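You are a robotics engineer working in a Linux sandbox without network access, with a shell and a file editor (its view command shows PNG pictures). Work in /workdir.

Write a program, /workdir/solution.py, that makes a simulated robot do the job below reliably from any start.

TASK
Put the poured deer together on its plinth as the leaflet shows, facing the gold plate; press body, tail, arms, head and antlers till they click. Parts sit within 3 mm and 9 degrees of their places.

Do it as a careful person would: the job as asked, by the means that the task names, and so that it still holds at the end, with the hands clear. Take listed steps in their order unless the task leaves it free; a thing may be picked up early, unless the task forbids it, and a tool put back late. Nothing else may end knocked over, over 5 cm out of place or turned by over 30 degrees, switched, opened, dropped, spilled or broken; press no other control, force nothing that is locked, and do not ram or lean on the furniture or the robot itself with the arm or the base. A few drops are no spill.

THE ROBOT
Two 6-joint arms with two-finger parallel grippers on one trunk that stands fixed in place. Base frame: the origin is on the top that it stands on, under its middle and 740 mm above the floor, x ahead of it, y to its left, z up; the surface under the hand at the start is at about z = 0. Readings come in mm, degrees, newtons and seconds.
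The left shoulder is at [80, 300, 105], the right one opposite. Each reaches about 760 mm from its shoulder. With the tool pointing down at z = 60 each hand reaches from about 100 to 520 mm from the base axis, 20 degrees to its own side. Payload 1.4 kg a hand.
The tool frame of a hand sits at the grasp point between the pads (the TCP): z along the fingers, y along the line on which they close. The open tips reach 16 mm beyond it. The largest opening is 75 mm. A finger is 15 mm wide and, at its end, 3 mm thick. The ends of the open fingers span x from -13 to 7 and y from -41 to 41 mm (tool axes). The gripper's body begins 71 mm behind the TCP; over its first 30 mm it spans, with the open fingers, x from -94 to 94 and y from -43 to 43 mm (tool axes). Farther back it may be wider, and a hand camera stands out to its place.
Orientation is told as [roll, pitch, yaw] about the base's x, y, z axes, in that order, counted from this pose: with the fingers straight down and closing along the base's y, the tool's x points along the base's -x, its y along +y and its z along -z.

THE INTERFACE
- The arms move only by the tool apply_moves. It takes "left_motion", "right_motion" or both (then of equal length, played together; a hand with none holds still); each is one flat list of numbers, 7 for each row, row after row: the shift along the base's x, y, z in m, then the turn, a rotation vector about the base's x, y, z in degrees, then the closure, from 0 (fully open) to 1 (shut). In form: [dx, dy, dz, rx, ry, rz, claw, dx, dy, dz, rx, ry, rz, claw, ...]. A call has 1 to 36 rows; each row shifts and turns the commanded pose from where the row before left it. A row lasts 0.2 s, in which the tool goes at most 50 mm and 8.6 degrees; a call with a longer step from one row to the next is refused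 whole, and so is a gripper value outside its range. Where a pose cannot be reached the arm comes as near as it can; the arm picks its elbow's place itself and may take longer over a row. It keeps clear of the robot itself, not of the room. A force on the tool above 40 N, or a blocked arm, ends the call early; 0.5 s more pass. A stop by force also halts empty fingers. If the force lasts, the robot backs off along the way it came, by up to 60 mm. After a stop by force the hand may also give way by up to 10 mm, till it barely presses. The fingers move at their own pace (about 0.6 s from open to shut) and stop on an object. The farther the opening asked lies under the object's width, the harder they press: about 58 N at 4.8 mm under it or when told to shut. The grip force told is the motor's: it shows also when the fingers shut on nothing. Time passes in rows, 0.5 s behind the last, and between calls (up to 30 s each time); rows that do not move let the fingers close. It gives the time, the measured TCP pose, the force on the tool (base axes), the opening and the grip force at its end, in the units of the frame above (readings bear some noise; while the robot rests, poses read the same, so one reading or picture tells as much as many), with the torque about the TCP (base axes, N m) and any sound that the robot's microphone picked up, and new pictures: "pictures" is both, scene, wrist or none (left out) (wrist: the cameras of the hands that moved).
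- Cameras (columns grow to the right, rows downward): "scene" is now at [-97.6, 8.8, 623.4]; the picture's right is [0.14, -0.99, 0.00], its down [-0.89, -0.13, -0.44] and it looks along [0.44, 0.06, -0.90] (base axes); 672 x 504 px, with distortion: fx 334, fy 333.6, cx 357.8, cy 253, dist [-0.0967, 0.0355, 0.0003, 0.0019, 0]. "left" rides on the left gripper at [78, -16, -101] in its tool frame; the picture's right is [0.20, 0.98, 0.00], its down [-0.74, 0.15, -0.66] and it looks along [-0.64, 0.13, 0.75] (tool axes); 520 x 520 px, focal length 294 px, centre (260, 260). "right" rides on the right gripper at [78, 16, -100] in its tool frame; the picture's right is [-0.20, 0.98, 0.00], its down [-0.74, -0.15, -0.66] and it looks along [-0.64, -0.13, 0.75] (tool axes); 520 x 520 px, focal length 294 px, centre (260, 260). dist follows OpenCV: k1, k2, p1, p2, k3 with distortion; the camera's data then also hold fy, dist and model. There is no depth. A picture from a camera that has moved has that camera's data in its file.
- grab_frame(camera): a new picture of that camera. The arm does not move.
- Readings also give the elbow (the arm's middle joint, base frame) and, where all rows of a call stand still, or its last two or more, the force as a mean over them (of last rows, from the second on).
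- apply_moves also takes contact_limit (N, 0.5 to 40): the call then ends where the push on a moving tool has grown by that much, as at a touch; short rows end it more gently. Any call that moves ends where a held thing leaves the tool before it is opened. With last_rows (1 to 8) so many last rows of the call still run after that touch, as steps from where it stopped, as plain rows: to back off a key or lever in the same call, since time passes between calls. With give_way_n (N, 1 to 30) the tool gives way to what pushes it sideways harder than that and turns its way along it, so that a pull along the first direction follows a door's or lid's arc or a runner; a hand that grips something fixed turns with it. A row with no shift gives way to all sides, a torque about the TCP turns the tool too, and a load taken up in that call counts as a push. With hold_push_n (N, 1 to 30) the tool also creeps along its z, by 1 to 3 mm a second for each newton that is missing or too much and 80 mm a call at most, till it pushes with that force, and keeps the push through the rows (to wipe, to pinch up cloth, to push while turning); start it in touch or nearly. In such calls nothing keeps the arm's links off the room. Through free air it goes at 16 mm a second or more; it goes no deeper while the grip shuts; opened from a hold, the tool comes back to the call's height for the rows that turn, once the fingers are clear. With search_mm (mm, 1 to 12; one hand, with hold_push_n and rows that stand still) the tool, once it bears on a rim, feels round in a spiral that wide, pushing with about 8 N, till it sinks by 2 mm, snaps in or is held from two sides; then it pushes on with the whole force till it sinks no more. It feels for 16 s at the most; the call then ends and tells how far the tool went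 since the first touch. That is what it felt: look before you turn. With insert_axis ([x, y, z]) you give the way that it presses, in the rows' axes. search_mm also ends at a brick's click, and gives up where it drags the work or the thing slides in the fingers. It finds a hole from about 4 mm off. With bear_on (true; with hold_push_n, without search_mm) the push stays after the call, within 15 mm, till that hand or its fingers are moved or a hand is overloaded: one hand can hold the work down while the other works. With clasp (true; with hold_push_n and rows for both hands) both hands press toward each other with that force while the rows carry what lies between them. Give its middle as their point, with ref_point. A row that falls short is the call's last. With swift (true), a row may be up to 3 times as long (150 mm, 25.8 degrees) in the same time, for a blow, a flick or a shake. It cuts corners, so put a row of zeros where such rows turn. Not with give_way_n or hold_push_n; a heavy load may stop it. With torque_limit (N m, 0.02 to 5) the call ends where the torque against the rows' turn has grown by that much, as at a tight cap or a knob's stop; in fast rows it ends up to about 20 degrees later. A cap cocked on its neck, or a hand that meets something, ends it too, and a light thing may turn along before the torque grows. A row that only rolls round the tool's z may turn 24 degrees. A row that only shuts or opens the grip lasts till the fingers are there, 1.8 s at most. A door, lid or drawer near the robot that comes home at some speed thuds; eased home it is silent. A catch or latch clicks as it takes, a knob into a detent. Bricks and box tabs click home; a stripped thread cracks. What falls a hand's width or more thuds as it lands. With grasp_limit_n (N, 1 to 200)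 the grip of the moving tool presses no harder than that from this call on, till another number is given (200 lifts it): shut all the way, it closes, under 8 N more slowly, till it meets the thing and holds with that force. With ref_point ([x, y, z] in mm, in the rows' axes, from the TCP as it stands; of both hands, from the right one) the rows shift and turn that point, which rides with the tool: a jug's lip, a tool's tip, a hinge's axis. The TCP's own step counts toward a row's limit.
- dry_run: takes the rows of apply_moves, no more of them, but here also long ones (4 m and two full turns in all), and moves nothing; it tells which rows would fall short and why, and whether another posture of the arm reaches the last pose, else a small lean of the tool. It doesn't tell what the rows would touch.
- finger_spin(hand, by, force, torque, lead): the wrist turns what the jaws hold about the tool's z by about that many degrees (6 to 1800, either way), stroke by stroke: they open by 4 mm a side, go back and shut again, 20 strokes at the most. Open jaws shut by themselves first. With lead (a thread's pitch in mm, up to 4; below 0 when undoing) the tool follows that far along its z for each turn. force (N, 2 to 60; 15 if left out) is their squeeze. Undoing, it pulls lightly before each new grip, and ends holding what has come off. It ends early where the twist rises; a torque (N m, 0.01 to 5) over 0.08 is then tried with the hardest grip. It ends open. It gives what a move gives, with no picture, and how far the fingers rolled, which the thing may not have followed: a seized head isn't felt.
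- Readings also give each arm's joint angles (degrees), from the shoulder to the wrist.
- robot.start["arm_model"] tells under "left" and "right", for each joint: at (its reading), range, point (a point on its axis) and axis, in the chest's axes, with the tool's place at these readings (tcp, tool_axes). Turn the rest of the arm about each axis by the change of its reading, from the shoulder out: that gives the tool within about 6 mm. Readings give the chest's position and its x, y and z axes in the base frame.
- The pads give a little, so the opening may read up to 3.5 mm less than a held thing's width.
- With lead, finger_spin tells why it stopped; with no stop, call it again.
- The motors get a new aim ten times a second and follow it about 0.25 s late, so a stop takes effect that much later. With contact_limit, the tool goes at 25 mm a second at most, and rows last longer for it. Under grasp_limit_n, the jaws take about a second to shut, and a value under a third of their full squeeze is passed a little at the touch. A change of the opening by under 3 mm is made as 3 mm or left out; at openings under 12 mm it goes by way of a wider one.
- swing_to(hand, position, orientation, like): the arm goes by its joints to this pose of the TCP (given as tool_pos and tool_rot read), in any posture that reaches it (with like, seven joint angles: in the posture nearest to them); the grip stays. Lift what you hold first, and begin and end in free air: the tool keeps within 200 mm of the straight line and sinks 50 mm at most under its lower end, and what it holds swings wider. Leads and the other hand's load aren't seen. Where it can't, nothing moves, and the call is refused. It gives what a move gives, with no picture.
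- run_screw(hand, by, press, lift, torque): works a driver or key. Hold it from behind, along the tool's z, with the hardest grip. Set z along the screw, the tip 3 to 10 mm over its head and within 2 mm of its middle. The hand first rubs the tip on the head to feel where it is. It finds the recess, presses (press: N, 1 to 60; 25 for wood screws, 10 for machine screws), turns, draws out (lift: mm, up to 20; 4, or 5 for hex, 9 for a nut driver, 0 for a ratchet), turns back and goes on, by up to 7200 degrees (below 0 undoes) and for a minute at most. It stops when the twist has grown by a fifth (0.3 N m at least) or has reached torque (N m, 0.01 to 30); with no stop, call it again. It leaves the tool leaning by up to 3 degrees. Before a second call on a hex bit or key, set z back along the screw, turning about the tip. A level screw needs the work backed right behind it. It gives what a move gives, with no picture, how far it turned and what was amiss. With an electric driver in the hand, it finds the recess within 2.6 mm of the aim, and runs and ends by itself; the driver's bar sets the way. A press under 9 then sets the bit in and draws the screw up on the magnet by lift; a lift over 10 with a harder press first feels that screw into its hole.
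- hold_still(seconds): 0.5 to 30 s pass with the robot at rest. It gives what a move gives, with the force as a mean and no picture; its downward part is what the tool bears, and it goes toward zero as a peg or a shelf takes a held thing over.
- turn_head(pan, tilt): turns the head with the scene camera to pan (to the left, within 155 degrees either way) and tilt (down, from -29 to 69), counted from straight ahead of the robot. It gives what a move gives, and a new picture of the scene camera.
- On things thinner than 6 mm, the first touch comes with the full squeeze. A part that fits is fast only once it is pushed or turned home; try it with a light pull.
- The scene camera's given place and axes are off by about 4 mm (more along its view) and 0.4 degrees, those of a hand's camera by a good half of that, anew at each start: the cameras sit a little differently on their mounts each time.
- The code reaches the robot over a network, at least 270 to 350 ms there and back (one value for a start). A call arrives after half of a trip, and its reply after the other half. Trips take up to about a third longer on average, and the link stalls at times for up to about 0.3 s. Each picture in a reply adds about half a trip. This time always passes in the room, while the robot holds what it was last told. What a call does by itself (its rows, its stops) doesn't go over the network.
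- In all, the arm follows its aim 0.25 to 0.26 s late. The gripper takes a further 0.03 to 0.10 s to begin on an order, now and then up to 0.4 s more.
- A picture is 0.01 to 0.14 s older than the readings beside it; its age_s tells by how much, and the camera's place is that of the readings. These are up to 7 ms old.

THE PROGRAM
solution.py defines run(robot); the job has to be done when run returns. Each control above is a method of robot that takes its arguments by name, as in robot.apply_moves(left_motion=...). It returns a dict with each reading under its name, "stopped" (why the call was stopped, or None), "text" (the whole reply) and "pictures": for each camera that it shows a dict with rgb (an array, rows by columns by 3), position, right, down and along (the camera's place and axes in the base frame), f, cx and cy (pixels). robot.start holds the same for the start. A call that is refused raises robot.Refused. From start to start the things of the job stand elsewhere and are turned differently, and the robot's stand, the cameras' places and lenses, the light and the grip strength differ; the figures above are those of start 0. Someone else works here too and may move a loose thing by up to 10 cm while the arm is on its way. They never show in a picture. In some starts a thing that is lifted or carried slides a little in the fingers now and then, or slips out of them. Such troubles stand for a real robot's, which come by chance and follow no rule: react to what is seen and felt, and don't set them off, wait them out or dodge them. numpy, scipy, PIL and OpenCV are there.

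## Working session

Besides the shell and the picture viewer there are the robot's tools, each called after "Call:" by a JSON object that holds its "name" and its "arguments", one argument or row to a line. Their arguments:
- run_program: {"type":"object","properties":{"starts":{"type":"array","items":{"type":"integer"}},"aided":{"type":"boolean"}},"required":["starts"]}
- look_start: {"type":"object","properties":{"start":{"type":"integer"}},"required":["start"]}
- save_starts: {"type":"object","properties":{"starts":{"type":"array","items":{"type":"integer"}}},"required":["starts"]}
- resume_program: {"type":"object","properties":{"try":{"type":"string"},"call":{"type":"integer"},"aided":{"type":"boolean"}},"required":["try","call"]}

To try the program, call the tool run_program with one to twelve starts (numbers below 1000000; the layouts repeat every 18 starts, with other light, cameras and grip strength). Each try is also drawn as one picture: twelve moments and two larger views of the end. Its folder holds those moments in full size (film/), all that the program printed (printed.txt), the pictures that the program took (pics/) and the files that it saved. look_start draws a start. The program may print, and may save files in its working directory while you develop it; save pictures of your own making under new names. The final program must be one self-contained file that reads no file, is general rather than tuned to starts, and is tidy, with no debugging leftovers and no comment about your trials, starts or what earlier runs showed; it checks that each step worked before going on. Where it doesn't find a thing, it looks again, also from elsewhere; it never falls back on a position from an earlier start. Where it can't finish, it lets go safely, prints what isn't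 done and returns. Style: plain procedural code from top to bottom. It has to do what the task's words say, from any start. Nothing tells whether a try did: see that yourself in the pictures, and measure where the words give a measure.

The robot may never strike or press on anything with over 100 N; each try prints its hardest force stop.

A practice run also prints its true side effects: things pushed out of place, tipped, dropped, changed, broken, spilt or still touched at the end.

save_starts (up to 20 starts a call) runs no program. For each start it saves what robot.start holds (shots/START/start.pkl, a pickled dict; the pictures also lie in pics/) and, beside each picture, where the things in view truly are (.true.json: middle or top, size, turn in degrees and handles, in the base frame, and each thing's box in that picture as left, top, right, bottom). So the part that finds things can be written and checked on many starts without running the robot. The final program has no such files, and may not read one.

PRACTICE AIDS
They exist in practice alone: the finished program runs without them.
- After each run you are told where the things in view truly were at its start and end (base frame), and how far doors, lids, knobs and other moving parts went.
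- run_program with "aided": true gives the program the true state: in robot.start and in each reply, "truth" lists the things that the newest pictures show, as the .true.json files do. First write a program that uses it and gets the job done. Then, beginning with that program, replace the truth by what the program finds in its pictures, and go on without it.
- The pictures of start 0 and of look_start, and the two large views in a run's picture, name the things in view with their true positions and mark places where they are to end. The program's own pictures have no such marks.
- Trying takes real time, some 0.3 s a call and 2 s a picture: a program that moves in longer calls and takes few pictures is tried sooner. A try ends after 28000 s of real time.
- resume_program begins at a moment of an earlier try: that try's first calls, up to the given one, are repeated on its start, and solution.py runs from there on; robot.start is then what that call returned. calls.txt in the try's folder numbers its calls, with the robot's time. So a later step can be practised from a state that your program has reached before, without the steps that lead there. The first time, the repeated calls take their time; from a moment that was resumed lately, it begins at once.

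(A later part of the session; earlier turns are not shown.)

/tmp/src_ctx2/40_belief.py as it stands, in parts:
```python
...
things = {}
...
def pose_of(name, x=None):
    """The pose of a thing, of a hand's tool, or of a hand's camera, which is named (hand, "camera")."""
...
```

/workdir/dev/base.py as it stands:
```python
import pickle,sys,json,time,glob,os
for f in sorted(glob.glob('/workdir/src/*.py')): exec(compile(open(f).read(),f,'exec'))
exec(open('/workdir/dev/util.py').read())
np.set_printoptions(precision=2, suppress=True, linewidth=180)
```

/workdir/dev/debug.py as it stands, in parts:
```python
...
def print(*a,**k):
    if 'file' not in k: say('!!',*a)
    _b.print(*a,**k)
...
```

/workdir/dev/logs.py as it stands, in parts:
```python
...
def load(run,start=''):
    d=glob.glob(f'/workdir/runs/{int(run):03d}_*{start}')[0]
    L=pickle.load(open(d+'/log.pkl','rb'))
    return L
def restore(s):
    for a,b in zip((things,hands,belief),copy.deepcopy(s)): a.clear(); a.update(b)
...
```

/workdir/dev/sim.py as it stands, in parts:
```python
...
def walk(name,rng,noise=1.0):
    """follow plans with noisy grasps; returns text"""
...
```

```bash
cd /workdir && cat dev/logs.py dev/sim.py dev/drop.py dev/full.py; sed -n 1,200p dev/debug.py
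```

```text
exec(open('/workdir/dev/base.py').read())
import copy
def load(run,start=''):
    d=glob.glob(f'/workdir/runs/{int(run):03d}_*{start}')[0]
    L=pickle.load(open(d+'/log.pkl','rb'))
    return L
def restore(s):
    for a,b in zip((things,hands,belief),copy.deepcopy(s)): a.clear(); a.update(b)
def pic(e,h):
    p=dict(e['pics'][h][1]); p['rgb']=cv2.imdecode(p['rgb'],1); return p
def overlay(e,h,which='after',centre=None,half=60,size=520,draw=True):
    restore(e[which]); p=pic(e,h); v=make_view(p)
    im=p['rgb'][:,:,::-1].copy(); x0=y0=0; sc=size/520
    if centre is not None:
        c=apply(inverse(pose_of((h,'camera'))),centre); uv=project(v,c); r=int(min(260,half*v['focal'][0]/c[2]))
        x0,y0=np.clip(np.round(uv).astype(int),-100,620)-r; sc=size/(2*r)
        im=cv2.copyMakeBorder(im,400,400,400,400,0)[y0+400:y0+400+2*r,x0+400:x0+400+2*r]
    im=cv2.resize(im,(size,size),interpolation=cv2.INTER_CUBIC)
    if draw:
        for n,l in seen_outlines(h,v,[n for n in things if n!='leaflet']+list(HANDS)).items():
            for q in l['pixel']: cv2.circle(im,tuple(np.round((q-[x0,y0]+0.5)*sc-0.5).astype(int).tolist()),1 if sc>1.5 else 0,(0,255,255) if n in e['met'] else (0,0,255),-1)
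    im=im[::-1,::-1].copy(); cv2.putText(im,f"{e['call']} {h}",(5,15),0,0.5,(255,255,0),1)
    return im
exec(open('/workdir/dev/base.py').read())
def walk(name,rng,noise=1.0):
    """follow plans with noisy grasps; returns text"""
    txt=''; shunned=[]
    def jit(): return rng.normal(0,1,6)*(0.5,0.1,0.5,0.6,1.0,0.6)*noise
    for k in range(12):
        t0=time.time(); p=plan_carry(name,shunned); dt=time.time()-t0
        if p is None: return txt+' FAIL'
        ti=lambda P:int(angle_between((P@p['grasp'])[:3,2],-UP))
        if dt>25: txt+=f'[{dt:.0f}s]'
        if things[name]['on'] not in HANDS:
            txt+=f" ({p['cost']:.0f}){p['hand'][0].upper()}{ti(pose_of(name))}"
            place_thing(name,p['hand'],nudged(inverse(p['grasp']),jit()),np.ones(6)); things[name]['width']=p['width']; continue
        if p['to'] in HANDS:
            place_thing(name,p['to'],nudged(inverse(p['hold']),jit()),np.ones(6)); things[name]['width']=p['span']; txt+='>'+p['to'][0].upper(); continue
        done=p['to']==PLACES[name][0]
        txt+=f">{'' if done else (p['to'] or 'table')[0]}{ti(pose_of(p['to'])@p['pose'])}"+('^' if done and p['pose'][2,3]>PLACES[name][1][2,3]+1 else '')
        place_thing(name,p['to'],p['pose'],np.ones(6))
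        if done:
            if txt[-1]=='^' and kind_of(name) in CATCH:
                p=plan_press(name,[]); txt+=' NOPRESS' if p is None else f" p{p['hand'][0].upper()}{ti(pose_of(name))}({p['cost']:.0f})"
            return txt
    return txt+' LOOP'
def setup(s,rng=None):
    st=pickle.load(open(f'/workdir/shots/{s}/start.pkl','rb')); start_belief(st)
    for n,(on,T) in truth_all(start_truth(s)).items(): place_thing(n,on,T,np.ones(6))
    for n in ('body','first leg','second leg'):
        if n not in things: place_thing(n,None,standing(650,500),np.ones(6))
    if rng is not None:
        for h in HANDS: belief['mean'][hands[h]['slot'][:12]]=rng.normal(0,1,12)*ARM_DOUBT[:12]*0.8
if __name__=='__main__':
  for s in map(int,sys.argv[2:]):
    rng=np.random.default_rng(s+100*int(sys.argv[1])); setup(s,rng); line=[]; t0=time.time()
    c0=assembly_cost(pose_of('plinth')); p=plan_plinth(); head=f'{c0:.0f}'
    if p: head+=f"->{assembly_cost(p['pose']):.0f} {difference(p['pose'],pose_of('plinth'))[[0,1,5]].round()} {int(time.time()-t0)}s"; place_thing('plinth',None,p['pose'],np.ones(6))
    for name in PLACES:
        if name in things and pose_of(name)[0,3]!=650: line.append(''.join(w[:2] for w in name.split())+walk(name,rng))
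        place_thing(name,*PLACES[name],np.ones(6))
    print(s,head,'|'.join(line),int(time.time()-t0),flush=True)
_run=run
_rng=None; _dropped=set(); _follow=follow
DROP=['first leg','body','tail','orange arm','collar','head','gold antler','blue antler']
def follow(robot,hand,q):
    name=held_by(hand)
    if name in DROP and name not in _dropped and len(q)>=10 and _tb.extract_stack()[-2].name=='travel':
        _dropped.add(name); n=_rng.integers(3,len(q))
        _follow(robot,hand,q[:n]); say('DROP',name,'from',pose_of(name)[:3,3],'up',pose_of(name)[2,:3])
        hands[hand]['closure']=float(1-(things[name]['width']+8)/75); drive(robot,hand,[REST]*4)
        hands[hand]['closure']=1.0; drive(robot,hand,[REST]*4)
        raise Trouble('forced drop')
    return _follow(robot,hand,q)
def run(robot):
    global _rng
    _rng=np.random.default_rng(int(abs(robot.start['left_tool_pos'][2]*10+robot.start['right_tool_pos'][2]*1000)))
    try: _run(_Spy(robot))
    except Exception: say(_tb.format_exc()); raise
    finally: dump()
_run=run
def run(robot):
    try: _run(_Spy(robot))
    except Exception: say(_tb.format_exc()); raise
    finally: dump()
# ---- development hooks
import pickle as _pickle, time as _time, copy as _copy, traceback as _tb
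np.set_printoptions(precision=1, suppress=True, linewidth=200)
DBG={'calls':0,'truth':[], 'log':[], 'reply':None,'t0':_time.time()}
_out=open('out.txt','w')
def say(*a): print(f"[{DBG['calls']}]",*a,file=_out,flush=True)
import builtins as _b
def print(*a,**k):
    if 'file' not in k: say('!!',*a)
    _b.print(*a,**k)
class _Spy:
    def __init__(s,robot): s._r=robot; s.start=robot.start; s.Refused=robot.Refused
    def __getattr__(s,k):
        f=getattr(s._r,k)
        def g(**kw):
            r=f(**kw); DBG['calls']+=1
            if k=='apply_moves': DBG['reply']=r
            DBG.setdefault('moves',[]).append((DBG['calls'],k,kw,{a:b for a,b in r.items() if a not in ('pictures',)}))
            if r.get('truth'): DBG['truth']=r['truth']
            for c,p in (r.get('pictures') or {}).items(): DBG.setdefault('pics',{})[c]=(DBG['calls'],p)
            extra=[l for l in r['text'].split('\n') if not l.startswith(('truth','The true','picture','left_','right_','time_s','chest','head pan','left joints','right joints','stops so far')) and l.strip()]
            txt=' | '.join(extra).replace('the force on the tool changed by as much as was asked; the commanded pose now lies on the row\'s line, as far along as the tool got','touch')
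            if k!='grab_frame' and txt : say('  ~',txt[:200])
            return r
        return g
def snapshot(): return _copy.deepcopy((things,hands,belief))
def restore(s):
    for a,b in zip((things,hands,belief),_copy.deepcopy(s)): a.clear(); a.update(b)
def short(n): return n if n in HANDS else ''.join(w[:2] for w in n.split()) if ' ' in n else n[:4]
def _slim(s):
    s[2]['cov']=s[2]['cov'].astype(np.float64); return s
def hook(name,before=None,after=None):
    f=globals()[name]
    def g(*a,**k):
        x=before(*a,**k) if before else None
        r=f(*a,**k)
        if after: after(r,x,*a,**k)
        return r
    globals()[name]=g
def _after_study(met,before,views,*a,**k):
    if DBG.get('replay') or a: return
    DBG['log'].append({'call':DBG['calls'],'pics':{h:DBG['pics'][h] for h in views},'before':before,'after':snapshot(),'truth':DBG['truth'],'met':met})
    say('look',''.join(h[0] for h in views),' '.join(f'{short(n)}:{100*s.mean():.0f}' for n,s in met.items() if len(s)))
hook('study',lambda *a,**k:snapshot(),_after_study)
def _plan(p,t,name,shunned):
    if p is None: say('plan',name,None); return
    tilt=lambda P:int(angle_between((P@p['grasp'])[:3,2],-UP))
    say('plan',name,p['hand'],'to',p.get('to','PRESS'),round(p['cost'],1),'pad',apply(p['grasp'],(-1,0,9)).round(0),'tilt',tilt(pose_of(name)),
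        tilt(pose_of(p['to'])@p['pose']) if p.get('to','left') not in HANDS else '',f'{_time.process_time()-t:.0f}s')
for _n in ('plan_carry','plan_press'): hook(_n,lambda *a:_time.process_time(),_plan)
def _F(hand): return DBG['reply'].get(hand+'_force')
hook('lower',lambda robot,hand,goal:say('above',difference(pose_of(hand),goal(0))),lambda r,x,robot,hand,goal:say('down',difference(pose_of(hand),goal(0)),'F',_F(hand)))
hook('grip',lambda robot,hand,name,grasp,width:difference(pose_of(hand),pose_of(name)@grasp),lambda r,x,robot,hand,name,grasp,width:say('grip',name,x,round(width,1),hands[hand]['width']))
def _after_lean(r,x,robot,hand,point,before,after,rows,**k):
    say('  lean',round(float(after[1])),'F',r[0].get(hand+'_force'),'w',hands[hand]['width'],'drift',r[2],'moved',difference(pose_of(hand),DBG['p0']))
hook('lean_on',None,_after_lean)
for _n in ('press','wiggle'): hook(_n,lambda robot,hand,name:DBG.update(p0=pose_of(hand)))
def _after_take(met,x,views,names):
    if len(names)==1 and len(views)==2 and 'link_arms' in [f.name for f in _tb.extract_stack()]:
        DBG['log'].append({'call':DBG['calls'],'pics':{h:DBG['pics'][h] for h in views},'before':x,'after':snapshot(),'truth':DBG['truth'],'met':met})
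        say('link',{k:round(v.mean(),2) for k,v in met.items()})
hook('take_in',lambda *a:snapshot(),_after_take)
hook('leave',None,lambda r,x,robot,hand,name,on,c:say('left',name,'on',on,difference(things[name]['pose'],PLACES[name][1]) if name in PLACES and on==PLACES[name][0] else ''))
hook('inspect_in_rack',None,lambda r,x,robot,name:say('rack',name,r,things[name]['pose'][:3,3],turn_vector(things[name]['pose'])))
hook('seek',lambda robot,name:say('seek',name))
def _slid(r,x,views):
    for n,T in x.items():
        d=difference(things[n]['pose'],T)
        if share_of(r,n)<0.8 or np.linalg.norm(d)>6: say('held',n,'%.2f'%share_of(r,n),'moved',d)
hook('study_with_loads',lambda views:{held_by(h):things[held_by(h)]['pose'].copy() for h in views if held_by(h)},_slid)

def _scene(v,x,robot): DBG.setdefault('scenes',[]).append((DBG['calls'],snapshot(),{k:(cv2.imencode('.png',a)[1] if k=='rgb' else a) for k,a in DBG['pics']['scene'][1].items()}))
hook('scene_view',None,_scene)
def _pre_again(before,views,name,pose): DBG['replay']=True
def _post_again(r,x,before,views,name,pose):
    DBG['replay']=False; say('  again',name,r[0].round(2).tolist(),'up',pose_of(name)[2,:3].round(2).tolist(),'moved',difference(pose_of(name),pose))
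hook('study_again',_pre_again,_post_again)
def _hv(views,x,robot,*c):
    if {'inspect_fallen','clues'}&{f.name for f in _tb.extract_stack()}:
        DBG['log'].append({'call':DBG['calls'],'pics':{h:DBG['pics'][h] for h in views},'before':snapshot(),'after':snapshot(),'truth':DBG['truth'],'met':{},'fallen':True})
hook('hand_views',None,_hv)
hook('settle_on_pose',None,lambda r,x,before,views,name:say('  settled',len(views),'fit %.2f lead %.2f'%r))
hook('bore_vote',None,lambda r,x,view,T:say('  bore %.2f'%r))
def _pre_fallen(robot,name,clue): say('clue',name,middle_of(name,pose_of(name)),None if clue is None else clue.get('hand','scene')); return _time.process_time()
def _after_fallen(r,t,robot,name,clue):
    tr=[(x['centre'],x.get('tilt'),x.get('yaw')) for x in DBG['truth'] if kind_of(name) in x['name'] and np.linalg.norm(np.array(x['centre'])-middle_of(name,pose_of(name)))<40]
    say('FALLEN',name,r,middle_of(name,pose_of(name)),'up',pose_of(name)[2,:3].round(2).tolist(),'tilt',int(angle_between(pose_of(name)[:3,2],UP)),'low',round(apply(pose_of(name),SHAPES[name]['corners'])[:,2].min(),1),things[name]['on'],'truth',tr,f'{_time.process_time()-t:.0f}s')
hook('inspect_fallen',_pre_fallen,_after_fallen)
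def dump():
    for e in DBG['log']:
        e['pics']={h:(c,{k:(cv2.imencode('.png',v)[1] if k=='rgb' else v) for k,v in p.items()}) for h,(c,p) in e['pics'].items()}
    _pickle.dump(DBG['log'],open('log.pkl','wb'))
    _pickle.dump(DBG['moves'],open('moves.pkl','wb'))
    _pickle.dump(DBG.get('scenes'),open('scenes.pkl','wb'))
    say('real time',int(_time.time()-DBG['t0']),'cpu',int(_time.process_time()))
```

```bash
cd /workdir && cat src/52_finding.py src/55_grasps.py
```

```text
# ---------------------------------------------------------------- finding things

LOOK_ALIKE = {"gold": ("orange", "brass"), "orange": ("gold", "brass", "wood"), "pink": ("red",), "red": ("pink",),
              "teal": ("blue", "green"), "green": ("teal",), "purple": ("blue", "pink"), "blue": ("purple",), "white": ("steel",)}
EDGE_WORTH = 4  # how many mm of the right colour beside an outline an edge along it is worth


def paint(image, view, points, value, origin=(0, 0)):
    """Fill the outline of those of the points, given in the camera's frame, that lie before it."""
    points = points[points[:, 2] > 10]
    if len(points) > 2:
        hull = cv2.convexHull((project(view, points) - origin).astype(np.float32))
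        outward = hull - hull.mean(0)
        hull -= 0.5 * outward / np.maximum(np.linalg.norm(outward, axis=-1, keepdims=True), 1)
        cv2.fillConvexPoly(image, np.round(hull * 8).astype(np.int32), value, shift=3)


def open_pixels(view, covers):
    """1 where neither the robot nor one of the covers (thing, piece) is in the picture, else 0."""
    back, taken = inverse(view["pose"]), np.zeros(view["rgb"].shape[:2], np.uint8)
    poses = poses_without()
    for name, piece in covers:
        paint(taken, view, apply(back @ poses[name], SHAPES[name]["corners"][piece["index"]]), 1)
    for hand in HANDS:
        for shape, _, T in fingers_of(hand):
            corners = apply(back @ pose_of(hand) @ T, shape["corners"])
            for piece in shape["pieces"]:
                paint(taken, view, corners[piece["index"]], 1)
        for *centre, radius in np.vstack([balls_now(hand)[ON_FINGERS:], (*arm_base(hand), 50)]):
            centre = apply(back, centre)
            if centre[2] > 1.5 * radius and np.hypot(*centre[:2]) < 1.6 * centre[2]:
                size = radius * view["focal"][0] / centre[2]
                cv2.circle(taken, tuple(np.round(project(view, centre)).astype(int).tolist()), int(size), 1, -1)
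    return 1.0 - cv2.dilate(taken, np.ones((3, 3), np.uint8)).astype(np.float32)


def pieces_without(*names):
    return [(name, piece) for name in things if name not in names for piece in SHAPES[name]["pieces"]]


def has_fallen(name):
    return things.get(name, {}).get("fallen", False)


def pixels_per_mm(view, point):
    return view["focal"][0] / max(apply(inverse(view["pose"]), point)[2], 80)


def whiteness(view, reach):
    """How much each pixel is part of a colourless patch that ends, all round and within reach pixels, at an edge toward darker."""
    down, right = np.gradient(np.log(cv2.GaussianBlur(view["rgb"].min(2) + 0.1, (0, 0), 1.2)))
    reach, ends = int(reach), []
    for x, y, _ in ring(0, 1, n=12):
        ray = cv2.line(np.zeros((2 * reach + 1,) * 2, np.uint8), (reach, reach), (round(reach * (1 + x)), round(reach * (1 + y))), 1)
        ends.append(cv2.dilate(np.clip(-(x * right + y * down) / 0.016 - 0.5, 0, 1), ray))
    enclosed = np.clip(2 * np.sort(ends, axis=0)[:4].mean(0) - 0.5, 0, 1)
    return enclosed * likeness(1.4 * view["rgb"] / view["rgb"].max(2, keepdims=True), "white") * (view["rgb"].max(2) > 0.5)


def edge_directions(image, faint):
    """Two pictures that tell the direction of an image's edges, whichever side is the brighter, and fade out at faint slopes."""
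    down, right = np.gradient(np.atleast_3d(cv2.GaussianBlur(image, (0, 0), 1.0)), axis=(0, 1))
    doubled = ((right + 1j * down) ** 2).mean(2)
    doubled /= np.abs(doubled) + faint ** 2
    return np.dstack([doubled.real, doubled.imag]).astype(np.float32)


def evidence_for(view, name, ground=None):
    """For each colour of a thing, how far each pixel speaks for it (up to 0.5) or against it. Other things but the ground hide it.

    For a fallen part, only what is new in the head's picture counts, and in a hand's picture its "edges" count too.
    """
    covers, main = pieces_without(name, ground), colour_of(name)
    free = open_pixels(view, covers)
    colours = dict.fromkeys(piece["colour"] for piece in SHAPES[name]["pieces"] if piece["colour"] != "steel")
    likes = {colour: likeness(view["rgb"], colour or main) for colour in colours}
    if "white" in likes:
        eye = view["pose"][:3, 3]
        distance = min(np.linalg.norm(eye - pose_of(name if name in things else None)[:3, 3]), max(1.2 * eye[2], 260))
        likes["white"] = whiteness(view, 26 * view["focal"][0] / distance)
    if has_fallen(name):
        likes[main] = likes[main] * view.get("changed", 1)
    evidence = {colour: free * (like - 0.5) * (1 if colour else -1) for colour, like in likes.items()}
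    if has_fallen(name):
        unmistakable = open_pixels(view, [cover for cover in covers if cover[1]["colour"] in (None, main, *LOOK_ALIKE.get(main, ()))])
        evidence[main] += (1 - free) * unmistakable * np.maximum(likes[main] - 0.5, 0)
    if (has_fallen(name) or main == "white") and "changed" not in view:
        evidence["edges"] = free[..., None] * edge_directions(np.log(view["rgb"]), 0.02)
    return {colour: image.astype(np.float32) for colour, image in evidence.items()}


def colour_fit(view, evidence, name, pose, radius):
    """How well a thing at pose explains the picture's colours when shifted by up to radius pixels: gain, area, shift."""
    shape, T = SHAPES[name], inverse(view["pose"]) @ pose
    corners = apply(T, shape["corners"])
    pixels = project(view, corners)
    low, high = np.floor(pixels.min(0)).astype(int) - 2, np.ceil(pixels.max(0)).astype(int) + 3
    size = np.array(view["rgb"].shape[1::-1])
    if corners[:, 2].min() < 20 or (high < 0).any() or (low > size).any() or (high - low).max() > 700:
        return -np.inf, 1, np.zeros(2)
    colours, eye = [colour for colour in evidence if colour != "edges"], inverse(T)[:3, 3]
    labels = np.zeros((high - low)[::-1], np.uint8)
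    main = [piece for piece in shape["pieces"] if piece["colour"] == colours[0]]
    under, over = [], []
    for piece in shape["pieces"]:
        if piece["colour"] in colours[1:]:
            nearest = shape["corners"][piece["index"][np.argmin(corners[piece["index"], 2])]][None]
            enter, leave = ray_span(main[0]["planes"], eye, nearest)
            (under if enter[0] < min(leave[0], 1 - 2 / np.linalg.norm(eye)) else over).append(piece)
    for piece in under + main + over:
        paint(labels, view, corners[piece["index"]], colours.index(piece["colour"]) + 1, low)
    stencils = {colour: (labels == number + 1).astype(np.float32) for number, colour in enumerate(colours)}
    if "edges" in evidence:
        worth = EDGE_WORTH * view["focal"][0] / T[2, 3]
        stencils["edges"] = np.float32(worth / 2) * edge_directions((labels > 0).astype(np.float32), 0.3)
    gain = 0
    for colour, stencil in stencils.items():
        window = cv2.warpAffine(evidence[colour], np.c_[np.eye(2), radius - low], tuple((high - low + 2 * radius).tolist()))
        gain = gain + cv2.matchTemplate(window, stencil, cv2.TM_CCORR)
    _, best, _, at = cv2.minMaxLoc(gain)
    return best, max((labels > 0).sum(), 1), np.array(at) - radius


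def shifted_to(view, name, pose, pixel):
    """The pose slid along the table until the thing's middle shows at the pixel."""
    middle = middle_of(name, pose)
    return frame(pixel_at_height(view, pixel, middle[2]) - middle) @ pose


def fit_on_table(view, evidence, name, poses, radius):
    """The best of the poses, each slid to where it fits best: gain, area and pose."""
    fits = [(*colour_fit(view, evidence, name, pose, radius), pose) for pose in poses]
    gain, area, shift, pose = max(fits, key=lambda fit: fit[0])
    pixel = project(view, apply(inverse(view["pose"]), middle_of(name, pose)))
    return gain, area, shifted_to(view, name, pose, pixel + shift)


def turned(name, pose, angle):
    middle = middle_of(name, pose)
    return frame(middle) @ standing(0, 0, 0, angle) @ frame(-middle) @ pose


def sightings(view, name):
    """Poses on the table that would explain a patch of the thing's colour, with their merit (0 to 1), best first."""
    evidence, found = evidence_for(view, name), []
    main = evidence[colour_of(name)]
    patches = cv2.morphologyEx((main > 0.05).astype(np.uint8), cv2.MORPH_CLOSE, np.ones((3, 3), np.uint8))
    count, labels, stats, centres = cv2.connectedComponentsWithStats(patches)
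    rests = [rest_pose(name, up) for up in RESTS[kind_of(name)]]
    for patch in np.argsort(-stats[1:, cv2.CC_STAT_AREA])[:12] + 1:
        first = shifted_to(view, name, rests[0], centres[patch])
        x, y, _ = middle_of(name, first)
        area = colour_fit(view, evidence, name, first, 0)[1]
        on_table = (-80 if has_fallen(name) else 20) < x < BOOTH[0] and abs(y) < BOOTH[1] and min(np.hypot(x, y), np.hypot(x - 60, abs(y) - 300)) > 70
        if not on_table or not (0.1 if has_fallen(name) else 0.25) < stats[patch, cv2.CC_STAT_AREA] / area < 6:
            continue
        radius, fits = int(0.25 * np.sqrt(area)) + 2, []
        for rest in rests:
            pose = shifted_to(view, name, rest, centres[patch])
            for angles, within in ((range(0, 360, 60), 2 * radius), (range(0, 360, 15), radius), ((0, -4, 4, -8, 8), 3)):
                round_about = kind_of(name) == "leg" and abs(rest[2, 2]) > 0.9
                poses = [pose] if round_about else [turned(name, pose, angle) for angle in angles]
                gain, area, pose = fit_on_table(view, evidence, name, poses, within)
            for length in (30, 30, 30, 12) if name == "rack" else ():
                gain, area, pose = fit_on_table(view, evidence, name, [pose @ standing(x, 0) for x in (0, -length, length)], 4)
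            unusual = rest[2, 2] < 0.99 and kind_of(name) not in PEGGED
            fits.append((gain * (1 - unusual * (0.02 if has_fallen(name) else 0.25)), area, pose))
        gain, area, pose = max(fits, key=lambda fit: fit[0])
        found.append((2 * gain / max(area, (area + stats[patch, cv2.CC_STAT_AREA]) / 2), pose))
    return sorted(found, key=lambda sighting: -sighting[0])


def free_posts(name):
    """The poses in which a part can stand in the posts of the rack that hold no other part."""
    others = np.array([apply(inverse(pose_of("rack")), pose[:3, 3]) for pose in poses_without(name).values()])
    return [pose for pose in post_poses(name) if np.linalg.norm(others - pose[:3, 3], axis=1).min() > 25]


def likeliest_post(view, name):
    """The post and turn in the rack that best explain a part's colour."""
    evidence, rack = evidence_for(view, name, "rack"), pose_of("rack")
    return max(free_posts(name), key=lambda pose: colour_fit(view, evidence, name, rack @ pose, 4)[0])


def crossing(views, pixels):
    """The point that lies nearest to the lines of sight through a pixel of each view."""
    eyes, rays = np.array([(view["pose"][:3, 3], pixel_ray(view, pixel)) for view, pixel in zip(views, pixels)]).transpose(1, 0, 2)
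    across = np.eye(3) - rays[:, :, None] * rays[:, None]
    return np.linalg.lstsq(np.vstack(across), np.einsum("nij,nj->ni", across, eyes).ravel(), rcond=None)[0]


def resting_points(name, near):
    """Points on a grid about near at which the middle of a part could lie, on the table or on other things."""
    x, y = np.meshgrid(*[np.arange(-100, 101, 4) + at for at in near[:2]])
    points = np.concatenate([np.c_[x.ravel(), y.ravel(), np.full(x.size, z)] for z in range(4, 240, 4)])
    sizes = np.ptp(SHAPES[name]["corners"], axis=0)
    gaps = gaps_to_things(np.c_[points, np.zeros(len(points))][:, None], poses_without(name), sizes.max())
    return points[(gaps > -12) & (gaps < 0.55 * sizes.max())]


def colour_shares(view, name, points, slack):
    """For each point, how much of a part's colour shows about it, or about a point up to slack mm from it (0 to 1)."""
    scale = pixels_per_mm(view, middle_of(name, pose_of(name)))
    width = np.sort(np.ptp(SHAPES[name]["corners"], axis=0))[:2].mean() * 0.8
    shares = cv2.blur(np.maximum(2 * view["evidence"][colour_of(name)], 0), (int(width * scale) | 1,) * 2)
    shares = cv2.dilate(shares, np.ones((int(2 * slack * scale) | 1,) * 2, np.uint8))
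    return map_coordinates(shares, project(view, apply(inverse(view["pose"]), points))[:, ::-1].T, order=1)


def fit_in_space(views, name, R, middle, reach):
    """How well a part turned by R explains all the views when shifted by up to reach mm: gain (mm^2), R and its middle."""
    pose, gain, pixels = frame(middle, R) @ frame(-middle_of(name, np.eye(4))), 0, []
    for view in views:
        point = apply(inverse(view["pose"]), middle)
        scale = pixels_per_mm(view, middle)
        best, _, shift = colour_fit(view, view["evidence"], name, pose, int(reach * scale) + 1)
        gain += max(best, 0) / scale ** 2
        pixels.append(project(view, point) + shift)
    return gain, R, crossing(views, pixels)


def sightings_in_space(views, name, middle):
    """The poses near the point middle, any way up, that explain several views best and are unlike each other; each with its merit."""
    chance = np.random.default_rng(0)
    turns = [about(2, yaw) @ rest_pose(name, up)[:3, :3] for up in RESTS[kind_of(name)] for yaw in range(0, 360, 15)]
    fits = [fit_in_space(views, name, R, middle, 12) for R in [*turns, *Rotation.random(600, random_state=chance).as_matrix()]]
    for keep, swing, reach in ((30, 10, 6), (18, 6, 4), (12, 3.5, 2.5), (8, 2, 2)):
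        starts, fits = unlike_fits(name, fits)[:keep], []
        for _, R, middle in starts:
            fit = fit_in_space(views, name, R, middle, reach)
            for _ in range(10):
                trial = fit_in_space(views, name, turn(chance.normal(0, swing, 3)) @ fit[1], fit[2], reach)
                fit = max(fit, trial, key=lambda fit: fit[0])
            fits.append(fit)
    fits = unlike_fits(name, fits)[:5]
    return [(gain / (fits[0][0] + 1), frame(middle, R) @ frame(-middle_of(name, np.eye(4)))) for gain, R, middle in fits]


def unlike_fits(name, fits):
    """The fits, best first, without those that are turned much like a better one."""
    kept = []
    for fit in sorted(fits, key=lambda fit: -fit[0])[:150]:
        if not any(lie_alike(name, frame(R=fit[1]), frame(R=better[1])) for better in kept):
            kept.append(fit)
    return kept


def lie_alike(name, a, b):
    step = difference(a, b)
    if kind_of(name) == "leg":
        step[3:] = angle_between(a[:3, 2], b[:3, 2]), 0, 0
    if name == "collar" and a[:3, 2] @ b[:3, 2] < 0:
        step = difference(a, b @ COLLAR_OVER)
    if name == "rack":
        step[5] = wrapped(2 * step[5]) / 2
    return np.linalg.norm(step[:3]) < 30 and np.linalg.norm(step[3:]) < 25


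def bore_vote(view, T):
    """Above 0 if a picture says that the collar, taken to be at T in the camera's frame, is the other way up.

    Only its underside has a chamfer, which widens the bore there.
    """
    eye, rims = inverse(T)[:3, 3], []
    top = eye[2] > 6
    for side, radii in ((0, np.linspace(7.5, 12.5, 51)), (180, np.linspace(18.3, 13.3, 51))):
        points = radii[:, None, None] * about(2, heading(eye) + side + np.arange(-30, 31, 3))[..., 0] + (0, 0, 12 * top)
        rgb = sample(view["rgb"], project(view, apply(T, points)))
        red = np.median(rgb[..., 0] - rgb[..., 1:].mean(-1), axis=1)
        beside, on = red[:8].mean(), red[-8:].mean()
        if on - beside < 0.2 or not 0.5 < abs(unit(eye)[2]) < 0.92:
            return 0
        rims.append(radii[-1] + (radii[0] - radii[-1]) * np.clip((red - beside) / (on - beside), 0, 1).mean())
    return np.clip(sum(rims) - 15.8 - 9.83, -0.4, 0.4) * (1 if top else -1)


def sighting_of_leaflet(view):
    """The pose at which the rim of the leaflet lies best on edges of the picture, and its merit."""
    grey = np.log(cv2.GaussianBlur(view["rgb"].mean(2), (0, 0), 1.0))
    slopes = np.dstack(np.gradient(grey)[::-1]) * open_pixels(view, pieces_without("leaflet"))[..., None]
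    rim = np.vstack([np.linspace(a, b, 14)[1:-1] for a, b in zip(LEAFLET_RIM, np.roll(LEAFLET_RIM, -1, 0))])
    best, steps = np.array([600.0, 0, -90]), (np.arange(-200, 201, 6), np.arange(-480, 481, 6), np.arange(-36, 37, 2))
    for blur in (1.5, 0.5):
        strength = cv2.GaussianBlur(np.clip(np.abs(slopes) / 0.025, 0, 1).astype(np.float32), (0, 0), blur)
        spots, fits = np.array(list(product(best[0] + steps[0], best[1] + steps[1], [0]))), []
        for yaw in best[2] + steps[2]:
            points = apply(inverse(view["pose"]), spots[:, None] + rim @ about(2, yaw).T)
            met = cv2.remap(strength, project(view, points).astype(np.float32), None, cv2.INTER_LINEAR).reshape(len(spots), 4, -1, 2)
            merit = (met[:, ::2, :, 1].mean((1, 2)) + met[:, 1::2, :, 0].mean((1, 2))) / 2
            fits.append((merit.max(), np.r_[spots[merit.argmax(), :2], yaw]))
        merit, best = max(fits, key=lambda fit: fit[0])
        steps = (np.arange(-8, 9, 2), np.arange(-8, 9, 2), np.arange(-2, 2.1, 0.5))
    return merit, standing(*best[:2], 0, best[2])
# ---------------------------------------------------------------- grasps


def fan(*azimuths, lean=0):
    """Closing lines across an axis that leans from z toward x; each is the y axis of a frame."""
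    return [about(1, lean) @ about(2, azimuth - 90) for azimuth in azimuths]


# Where a thing may be pinched: the point, the lines along which the fingers may close, and what speaks against that pinch.
ALL_ROUND = fan(*range(0, 180, 15))
PINCHES = {
    "plinth": [((0, 0, 48), fan(0), 0)],
    "leg": [((0, 0, 20), ALL_ROUND, 0)],
    "body": [((0, 0, 55), ALL_ROUND, 0), ((0, 0, 30), fan(90), 0.5)],
    "tail": [((0, 3.8, 11), ALL_ROUND, 0), ((0, 3.8, 11), fan(0, lean=20) + fan(0, lean=-20), 0.5)],
    "arm": [((6.5, 0, 5.5), fan(90), 0), ((6.5, 0, 5.5), fan(78, 102), 1), ((20.7, 0, -12.9), fan(90), 1),
            ((21.8, 0, -17), fan(0, 15, -15, 35, -35, lean=-15), 1), ((22.8, 0, -21), fan(0, 15, -15, lean=-15), 1.5),
            ((16, 0, -11.5), fan(0, lean=66), 3)],
    "collar": [((0, 0, 7), ALL_ROUND, 0)],
    "head": [((0, 0, 18), [about(0, slant) for slant in (0, 12, -12)], 0), ((0, 0, 18), fan(0), 1),
             ((0, 0, 23), fan(0, lean=90), 1)],
    "antler": [((3, 0, 17), fan(90), 0), ((0, 0, 7.5), ALL_ROUND, 0.5), ((6, 0, 31), fan(90), 1), ((13, 0, 23.5), fan(90), 2),
               ((0, 0, -5), fan(90), 1.5)],
}
PAD_SPOTS = ((-1, 0, 12), (-2, 0, 6))


@cache
def skin(name, spacing=1.3):
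    """Points spread over the surface of a thing."""
    shape, chance, points = SHAPES[name], np.random.default_rng(0), []
    for piece in shape["pieces"]:
        if piece["planes"] is not None:
            corners = shape["corners"][piece["index"]]
            faces = corners[ConvexHull(corners).simplices]
            area = np.linalg.norm(np.cross(faces[:, 1] - faces[:, 0], faces[:, 2] - faces[:, 0]), axis=1) / 2
            chosen = chance.choice(len(faces), int(area.sum() / spacing ** 2), p=area / area.sum())
            points += [corners, np.einsum("nk,nkd->nd", chance.dirichlet((1, 1, 1), len(chosen)), faces[chosen])]
    return np.vstack(points)


def pinch(points):
    """Where the two pads meet a part's skin (tool's frame), how steeply it slopes there, and how far it juts out beside them."""
    x, y, z = points.T
    front, back, inner = (np.interp(-z, -FINGER_CUTS[:, 0], column) for column in FINGER_CUTS.T[1:4])
    inside = np.minimum(np.minimum(FINGER_CUTS[0, 0] - z, front - x), (x - back) * 0.75)
    if (inside > 1.2).sum() < 10 or z.min() < -48:
        return None
    touches, slope, ledge = [], 0, 0
    for side in BOTH:
        out = side * y - inner
        touches.append(points[(inside > 0) & (out > out[inside > 0].max() - 0.15)].mean(0))
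        slope = max(slope, (out[inside > -1.2].max() - out[inside > 1.2].max()) / 2.4)
        ledge = max(ledge, out[inside > -3].max() - out[inside > 0].max())
    return touches, slope, ledge


@cache
def grasps_of(name):
    """Poses of the tool in a part's frame, with the part's width there and a cost."""
    points, found = skin(name), []
    for point, lines, dislike in PINCHES[kind_of(name)]:
        tilts = np.arange(-180, 180, 7.5 if name == "collar" else 15 if len(lines) > 5 else 10)
        for line, tilt, flip, spot in product(lines, tilts, (0, 180), PAD_SPOTS):
            R = line @ about(1, tilt) @ FINGERS_DOWN @ about(2, flip)
            G = frame(point - R @ spot, R)
            met = pinch(apply(inverse(G), points))
            if met is None:
                continue
            (a, b), slope, ledge = met
            askew = np.hypot(*(b - a)[::2]) / (b - a)[1]
            if slope < 0.4 and askew < 0.4 and (b - a)[1] < 66 and np.hypot(*((a + b) / 2 - spot)[::2]) < 12:
                found.append((G @ frame((0, (a + b)[1] / 2, 0)), (b - a)[1], dislike + 4 * slope + 4 * askew + max(ledge - 0.8, 0)))
    return tuple(np.array(column) for column in zip(*found))
```

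```bash
cd /workdir && cat src/20_shapes.py; cat dev/base.py
```

```text
# ---------------------------------------------------------------- the deer kit
# In each part's frame z is up, the deer's front is toward -y, and the face it sits on is at z = 0.

PEG = block((0, 2.5, 5), (-7, 2.5, 5), (-9, 1.2, 3.7))
BOTH = (-1, 1)
POSTS, POST_HEIGHT = (-84, -42, 0, 42, 84), 44
COLLAR_OVER = frame((0, 0, 12), turn((0, 180, 0)))
LEAFLET_RIM = np.array([(-210, -96, 0), (210, -96, 0), (210, 55, 265), (-210, 55, 265)], float)


def plinth_shape():
    pins = [("steel", loft((13.6, 3), (63, 3), (64.8, 1.4), at=(17 * s, 0), n=16)) for s in BOTH]
    return make_shape([("black", loft((0, 53), (11.5, 53), (13.6, 50.9), n=96)), *pins],
                      [("brass", oblong(14.1, 16, 5.4, (0, -40.6)))])


def leg_shape():
    return make_shape([("purple", loft((0, 13.9), (2.1, 15.5), (21.2, 14.8), (36, 13.05)))], [("hole", ring(36, 3.3, n=16))])


def body_shape():
    trunk = loft((0, 30.8, 21.6), (7.1, 35.25, 24.7), (16.2, 36, 25.3), (33.4, 34.7, 24.3), (49, 32, 22.3))
    key = block((60.5, 6.1, 3.85), (71, 6.1, 3.85), (73, 4.4, 2.15))
    return make_shape(
        [("teal", trunk), ("teal", loft((49, 9.1), (60.5, 9.1), n=24)), ("teal", key),
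         ("teal", block((4.7, 8.9, 6), (15.85, 8.9, 6), at=(0, 30))), (None, egg((0, -24.6, 22), (10.5, 1.4, 8)))],
        [("hole", oblong(49, 2.65, 5.2, (24 * s, 0))) for s in BOTH] + [("hole", oblong(15.85, 5.1, 2.7, (0, 30)))])


def head_shape():
    skull = loft((0, 18.2, 11.2), (4.8, 26.2, 18.4), (13.1, 31.3, 21.9), (27.35, 31.95, 22.3), (40.6, 28.2, 19.7), (46, 23.1, 16))
    ears = [("pink", egg((36.8 * s, 2, 34.5), (10.9, 4.5, 5.5), (0, -27 * s, 0))) for s in BOTH]
    eyes = [("hole", egg((13.2 * s, -20, 29.7), (2.3, 1.3, 3.1))) for s in BOTH]
    face = [("white", egg((0, -20.75, 15.7), (12, 9.3, 8.7))), ("hole", egg((0, -29.5, 18.9), (3.8, 1.7, 2.9)))]
    return make_shape([("pink", skull), *ears, *eyes, *face], [("hole", oblong(46, 2.65, 5.15, (13 * s, 0))) for s in BOTH])


def collar_shape():
    return make_shape([("red", loft((0, 15.8), (12, 15.8))), ("brass", egg((0, -19.6, 6.2), (5.2,) * 3))],
                      [(None, ring(z, 7.5, n=16)) for z in (0, 12)])


def tail_shape():
    return make_shape([("white", egg((0, 3.8, 9), (9.1, 8.1, 13), lowest=-43.8)), ("white", PEG @ turn((0, 0, 90)).T)])


def arm_shape(colour):
    shoulder = egg((6.5, 0, 0), (13.55, 10, 10.9), lowest=0)
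    limb = egg((20.7, 0, -12.9), (8.55, 9.5, 22.5), (0, -15, 0), lowest=-63.5)
    return make_shape([(colour, solid) for solid in (shoulder, limb, PEG)])


def antler_shape(colour):
    tines = [egg((x, 0, z), (4.1, 4.1, length), (0, lean, 0))
             for x, z, length, lean in ((5.2, 25.3, 19.4, 14.1), (12.7, 23.3, 10.7, 61.4), (1.1, 33.9, 8.3, -34.5))]
    return make_shape([(colour, solid) for solid in (loft((0, 7), (8, 7), (11, 4.35), n=24), *tines, PEG)])


def rack_shape():
    posts = [("wood", block((6, 9, 9), (POST_HEIGHT, 9, 9), at=(x, 0))) for x in POSTS]
    return make_shape([("wood", block((0, 105, 35), (6, 105, 35))), *posts],
                      [("hole", oblong(POST_HEIGHT, 5.2, 2.7, (x, 0))) for x in POSTS])


def leaflet_shape():
    rims = [np.linspace(LEAFLET_RIM, np.roll(LEAFLET_RIM, -1, 0), 12).reshape(-1, 3) + behind for behind in (0, (0, 9, 0))]
    return make_shape([(None, np.vstack(rims))])


SHAPES = {
    "plinth": plinth_shape(), "rack": rack_shape(), "leaflet": leaflet_shape(),
    "first leg": leg_shape(), "second leg": leg_shape(), "body": body_shape(), "tail": tail_shape(),
    "orange arm": arm_shape("orange"), "green arm": arm_shape("green"), "collar": collar_shape(), "head": head_shape(),
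    "gold antler": antler_shape("gold"), "blue antler": antler_shape("blue"),
}

# The leaflet's steps in their order: each part, what takes it, and its place on that.
PLACES = {
    "first leg": ("plinth", standing(-17, 0, 13.6)),
    "second leg": ("plinth", standing(17, 0, 13.6)),
    "body": ("plinth", standing(0, 0, 50.7)),
    "tail": ("body", standing(0, 30, 15.85)),
    "orange arm": ("body", standing(24, 0, 49)),
    "green arm": ("body", standing(-24, 0, 49, 180)),
    "collar": ("body", standing(0, 0, 49)),
    "head": ("body", standing(0, 0, 61)),
    "gold antler": ("head", standing(13, 0, 46)),
    "blue antler": ("head", standing(-13, 0, 46, 180)),
}

# How far above its place each kind of part first meets what takes it, and where the catch stops those that click.
MOUTH = {"leg": 51.2, "body": 14.1, "tail": 9, "arm": 9, "collar": 24, "head": 12, "antler": 9}
CATCH = {"body": 2.5, "tail": 2.5, "arm": 2.5, "head": 7.5, "antler": 2.5}
PEGGED = ("tail", "arm", "antler")

# The ways in which each kind of thing can rest on the table, told by its direction that then points up.
RESTS = {
    "plinth": [UP],
    "rack": [UP],
    "leg": [UP, (1, 0, 0.05), -UP],
    "body": [UP, (0, 1, 0), (0, -1, 0.35), (1, 0, 0), (-1, 0, 0)],
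    "tail": [(0, 1, 0.1), (0, -1, 0.4), (1, 0, 0.3), (-1, 0, 0.3)],
    "arm": [(-0.13, 1, -0.08), (-0.13, -1, -0.08)],
    "collar": [UP],
    "head": [UP, (0, -1, 0), -UP, (0, 1, -0.5), (0, 1, 0.7)],
    "antler": [(0, 1, 0.1), (0, -1, 0.1)],
}


def kind_of(name):
    return name.split()[-1]


def colour_of(name):
    return SHAPES[name]["pieces"][0]["colour"]


def middle_of(name, pose):
    corners = apply(pose, SHAPES[name]["corners"])
    return (corners.min(0) + corners.max(0)) / 2


def rest_pose(name, up):
    """A thing resting on the table over the origin, with its direction up pointing upward."""
    T = frame(R=Rotation.align_vectors([UP], [unit(up)])[0].as_matrix())
    return frame((*-middle_of(name, T)[:2], -apply(T, SHAPES[name]["corners"])[:, 2].min())) @ T


def post_poses(name):
    """The poses in which a part with a peg can stand in the rack."""
    return [standing(x, 0, POST_HEIGHT, yaw) for x in POSTS for yaw in ((0, 180) if name == "tail" else (90, -90))]


# ---------------------------------------------------------------- the gripper

# Cuts across a finger, in the tool's frame: z, front x, back x, and inner and outer y counted from the pad.
FINGER_CUTS = np.array([
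    (16.2, 2.0, -2.0, 0, 1.7), (15.2, 4.65, -4.4, 0, 2.75), (6.7, 5.2, -12.65, 0, 4.3), (-9.3, 4.95, -26.9, 0.55, 7.05),
    (-24.3, 5.8, -40.6, 1.65, 12.2), (-37.3, 5.45, -53.1, 2.45, 18.1), (-49.3, 7.4, -82.6, 3.15, 22), (-64, 8, -94, 3.15, 25)])


def finger_shape(side):
    cuts = [[(x, side * y, z) for x in (front, back) for y in (inner, outer)] for z, front, back, inner, outer in FINGER_CUTS]
    return make_shape([("black", np.array(a + b)) for a, b in zip(cuts, cuts[1:])])


def finger_balls():
    balls = []
    for z in (14.8, 11, 6.5, 1.5, -4, -10, -17, -25, -34, -45, -56):
        front, back, inner, outer = (np.interp(-z, -FINGER_CUTS[:, 0], column) for column in FINGER_CUTS.T[1:])
        radius = (outer - inner) / 2
        for x in np.linspace(front - radius, back + radius, min(6, int((front - back) / 4.5) + 1)):
            balls.append((x, inner + radius, z, radius))
    return np.array(balls)


FINGERS = {side: finger_shape(side) for side in BOTH}
PALM = make_shape([(None, block((-54, 52, 46), (-100, 52, 46), at=(-44, 0)))])
FINGER_BALLS = finger_balls()
ON_FINGERS = 2 * len(FINGER_BALLS)
WRIST = make_shape([(None, block((-58, 54, 48), (-86, 54, 48), at=(-44, 0))), (None, loft((-86, 48), (-215, 48), at=(-44, 0), n=12)),
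                    (None, block((-88, 55, 36), (-135, 55, 36), at=(50, 0)))])


def hand_balls(hand, width):
    """Balls (x, y, z, radius) that fill the gripper and its camera, in the tool's frame."""
    fingers = [(FINGER_BALLS + (0, width / 2, 0, 0)) * (1, side, 1, 1) for side in BOTH]
    palm = [(x, y, -70, 16) for x in (-82, -56, -30, -5) for y in (-33, -11, 11, 33)]
    camera = [(x, -SIDE[hand] * (x + 44) / 7.6, x / 5 - 126, radius) for x, radius in ((12, 9), (32, 9), (52, 9), (83, 18))]
    return np.vstack([*fingers, palm, camera, [(-44, 0, z, 42) for z in (-105, -135, -166)]])
import pickle,sys,json,time,glob,os
for f in sorted(glob.glob('/workdir/src/*.py')): exec(compile(open(f).read(),f,'exec'))
exec(open('/workdir/dev/util.py').read())
np.set_printoptions(precision=2, suppress=True, linewidth=180)
```

```bash
cd /workdir && export OMP_NUM_THREADS=1 OPENBLAS_NUM_THREADS=1 && cat > dev/t1.py <<'EOF'
exec(open('/workdir/dev/logs.py').read())
import importlib
src=open('/workdir/dev/sim.py').read().split("exec(open('/workdir/dev/base.py').read())")[1].split("if __name__")[0]
exec(src)
for st,call in ((2,342),(9,327)):
    L=load(29,st)
    e=[e for e in L if e['call']<=call][-1]
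    e2=[e for e in L if e['call']>call][:1]
    restore((e2[0]['before'] if e2 else e['after']))
    print(st,e['call'],things['tail']['on'],pose_of('tail')[:3,3],pose_of('tail')[2,:3],{k:v for k,v in things['tail'].items() if k not in('pose','slot')})
    things['tail']['lay']=pose_of('tail')[2,:3]
    t=time.time(); print(walk('tail',np.random.default_rng(0)),time.time()-t)
EOF
python dev/t1.py; grep -n "FALLEN tail\|plan tail" runs/029_start2/out.txt runs/029_start9/out.txt | head -20
```

```text
2 342 None [ 213.53 -331.04   13.17] [-0.68 -0.7  -0.21] {'on': None, 'width': np.float64(16.081069749092087), 'fallen': True}
[37s] (28)R12>t12 (22)R42>r60 (10)R0>r0 (2)R29>28 46.07527804374695
9 327 None [ 368.84 -134.58    3.7 ] [-0.26  0.97 -0.01] {'on': None, 'width': np.float64(18.02450085656999), 'fallen': True}
 (36)R15>t15 (12)R30>r59 (2)R30>29 27.469287633895874
runs/029_start2/out.txt:196:[306] plan tail right to rack 10.3 pad [ 0.  4. 14.] tilt 1 0 1s
runs/029_start2/out.txt:202:[323] plan tail right to rack 10.2 pad [ 1.  4. 14.] tilt 2 1 0s
runs/029_start2/out.txt:214:[342] FALLEN tail True [ 217.7 -326.9    9.8] up [-0.68, -0.7, -0.21] tilt 102 low -0.2 None truth [([225.0, -325.0, 9.0], 103, -71.0)] 24s
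runs/029_start2/out.txt:215:[342] plan tail None
runs/029_start2/out.txt:226:[356] FALLEN tail True [ 217.7 -326.8    9.9] up [-0.69, -0.7, -0.21] tilt 102 low -0.1 None truth [([225.0, -325.0, 9.0], 103, -71.0)] 23s
runs/029_start2/out.txt:227:[356] plan tail None
runs/029_start2/out.txt:238:[370] FALLEN tail True [ 217.8 -326.7    9.9] up [-0.69, -0.69, -0.22] tilt 102 low -0.2 None truth [([225.0, -325.0, 9.0], 103, -71.0)] 21s
runs/029_start2/out.txt:239:[370] plan tail None
runs/029_start2/out.txt:250:[384] FALLEN tail True [ 218.  -326.9    9.9] up [-0.7, -0.68, -0.22] tilt 102 low -0.2 None truth [([225.0, -325.0, 9.0], 103, -71.0)] 17s
runs/029_start2/out.txt:251:[384] plan tail None
runs/029_start2/out.txt:262:[398] FALLEN tail True [ 217.8 -326.6    9.8] up [-0.69, -0.7, -0.21] tilt 102 low -0.2 None truth [([225.0, -325.0, 9.0], 103, -71.0)] 22s
runs/029_start2/out.txt:263:[398] plan tail None
runs/029_start9/out.txt:201:[231] plan tail right to body 1.0 pad [-0.  4. 14.] tilt 1 0 0s
runs/029_start9/out.txt:207:[243] plan tail right to body 1.2 pad [-0.  4. 14.] tilt 1 0 0s
runs/029_start9/out.txt:231:[266] FALLEN tail True [ 366.8 -306.9   50.9] up [0.02, -0.02, 1.0] tilt 1 low 35.4 None truth [([367.0, -309.0, 51.0], 0, -115.0)] 123s
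runs/029_start9/out.txt:232:[266] plan tail right to body 2.0 pad [-0.  5. 14.] tilt 30 30 0s
runs/029_start9/out.txt:240:[281] plan tail right to rack 11.5 pad [ 0.  8. 12.] tilt 30 65 0s
runs/029_start9/out.txt:304:[327] FALLEN tail True [ 371.5 -140.5    7.3] up [-0.26, 0.97, -0.01] tilt 90 low -0.9 None truth [([371.0, -143.0, 8.0], 90, 12.0)] 34s
runs/029_start9/out.txt:305:[327] plan tail None
runs/029_start9/out.txt:316:[341] FALLEN tail True [ 371.4 -140.8    7.4] up [-0.27, 0.96, -0.02] tilt 91 low -0.8 None truth [([371.0, -143.0, 8.0], 90, 12.0)] 29s
```

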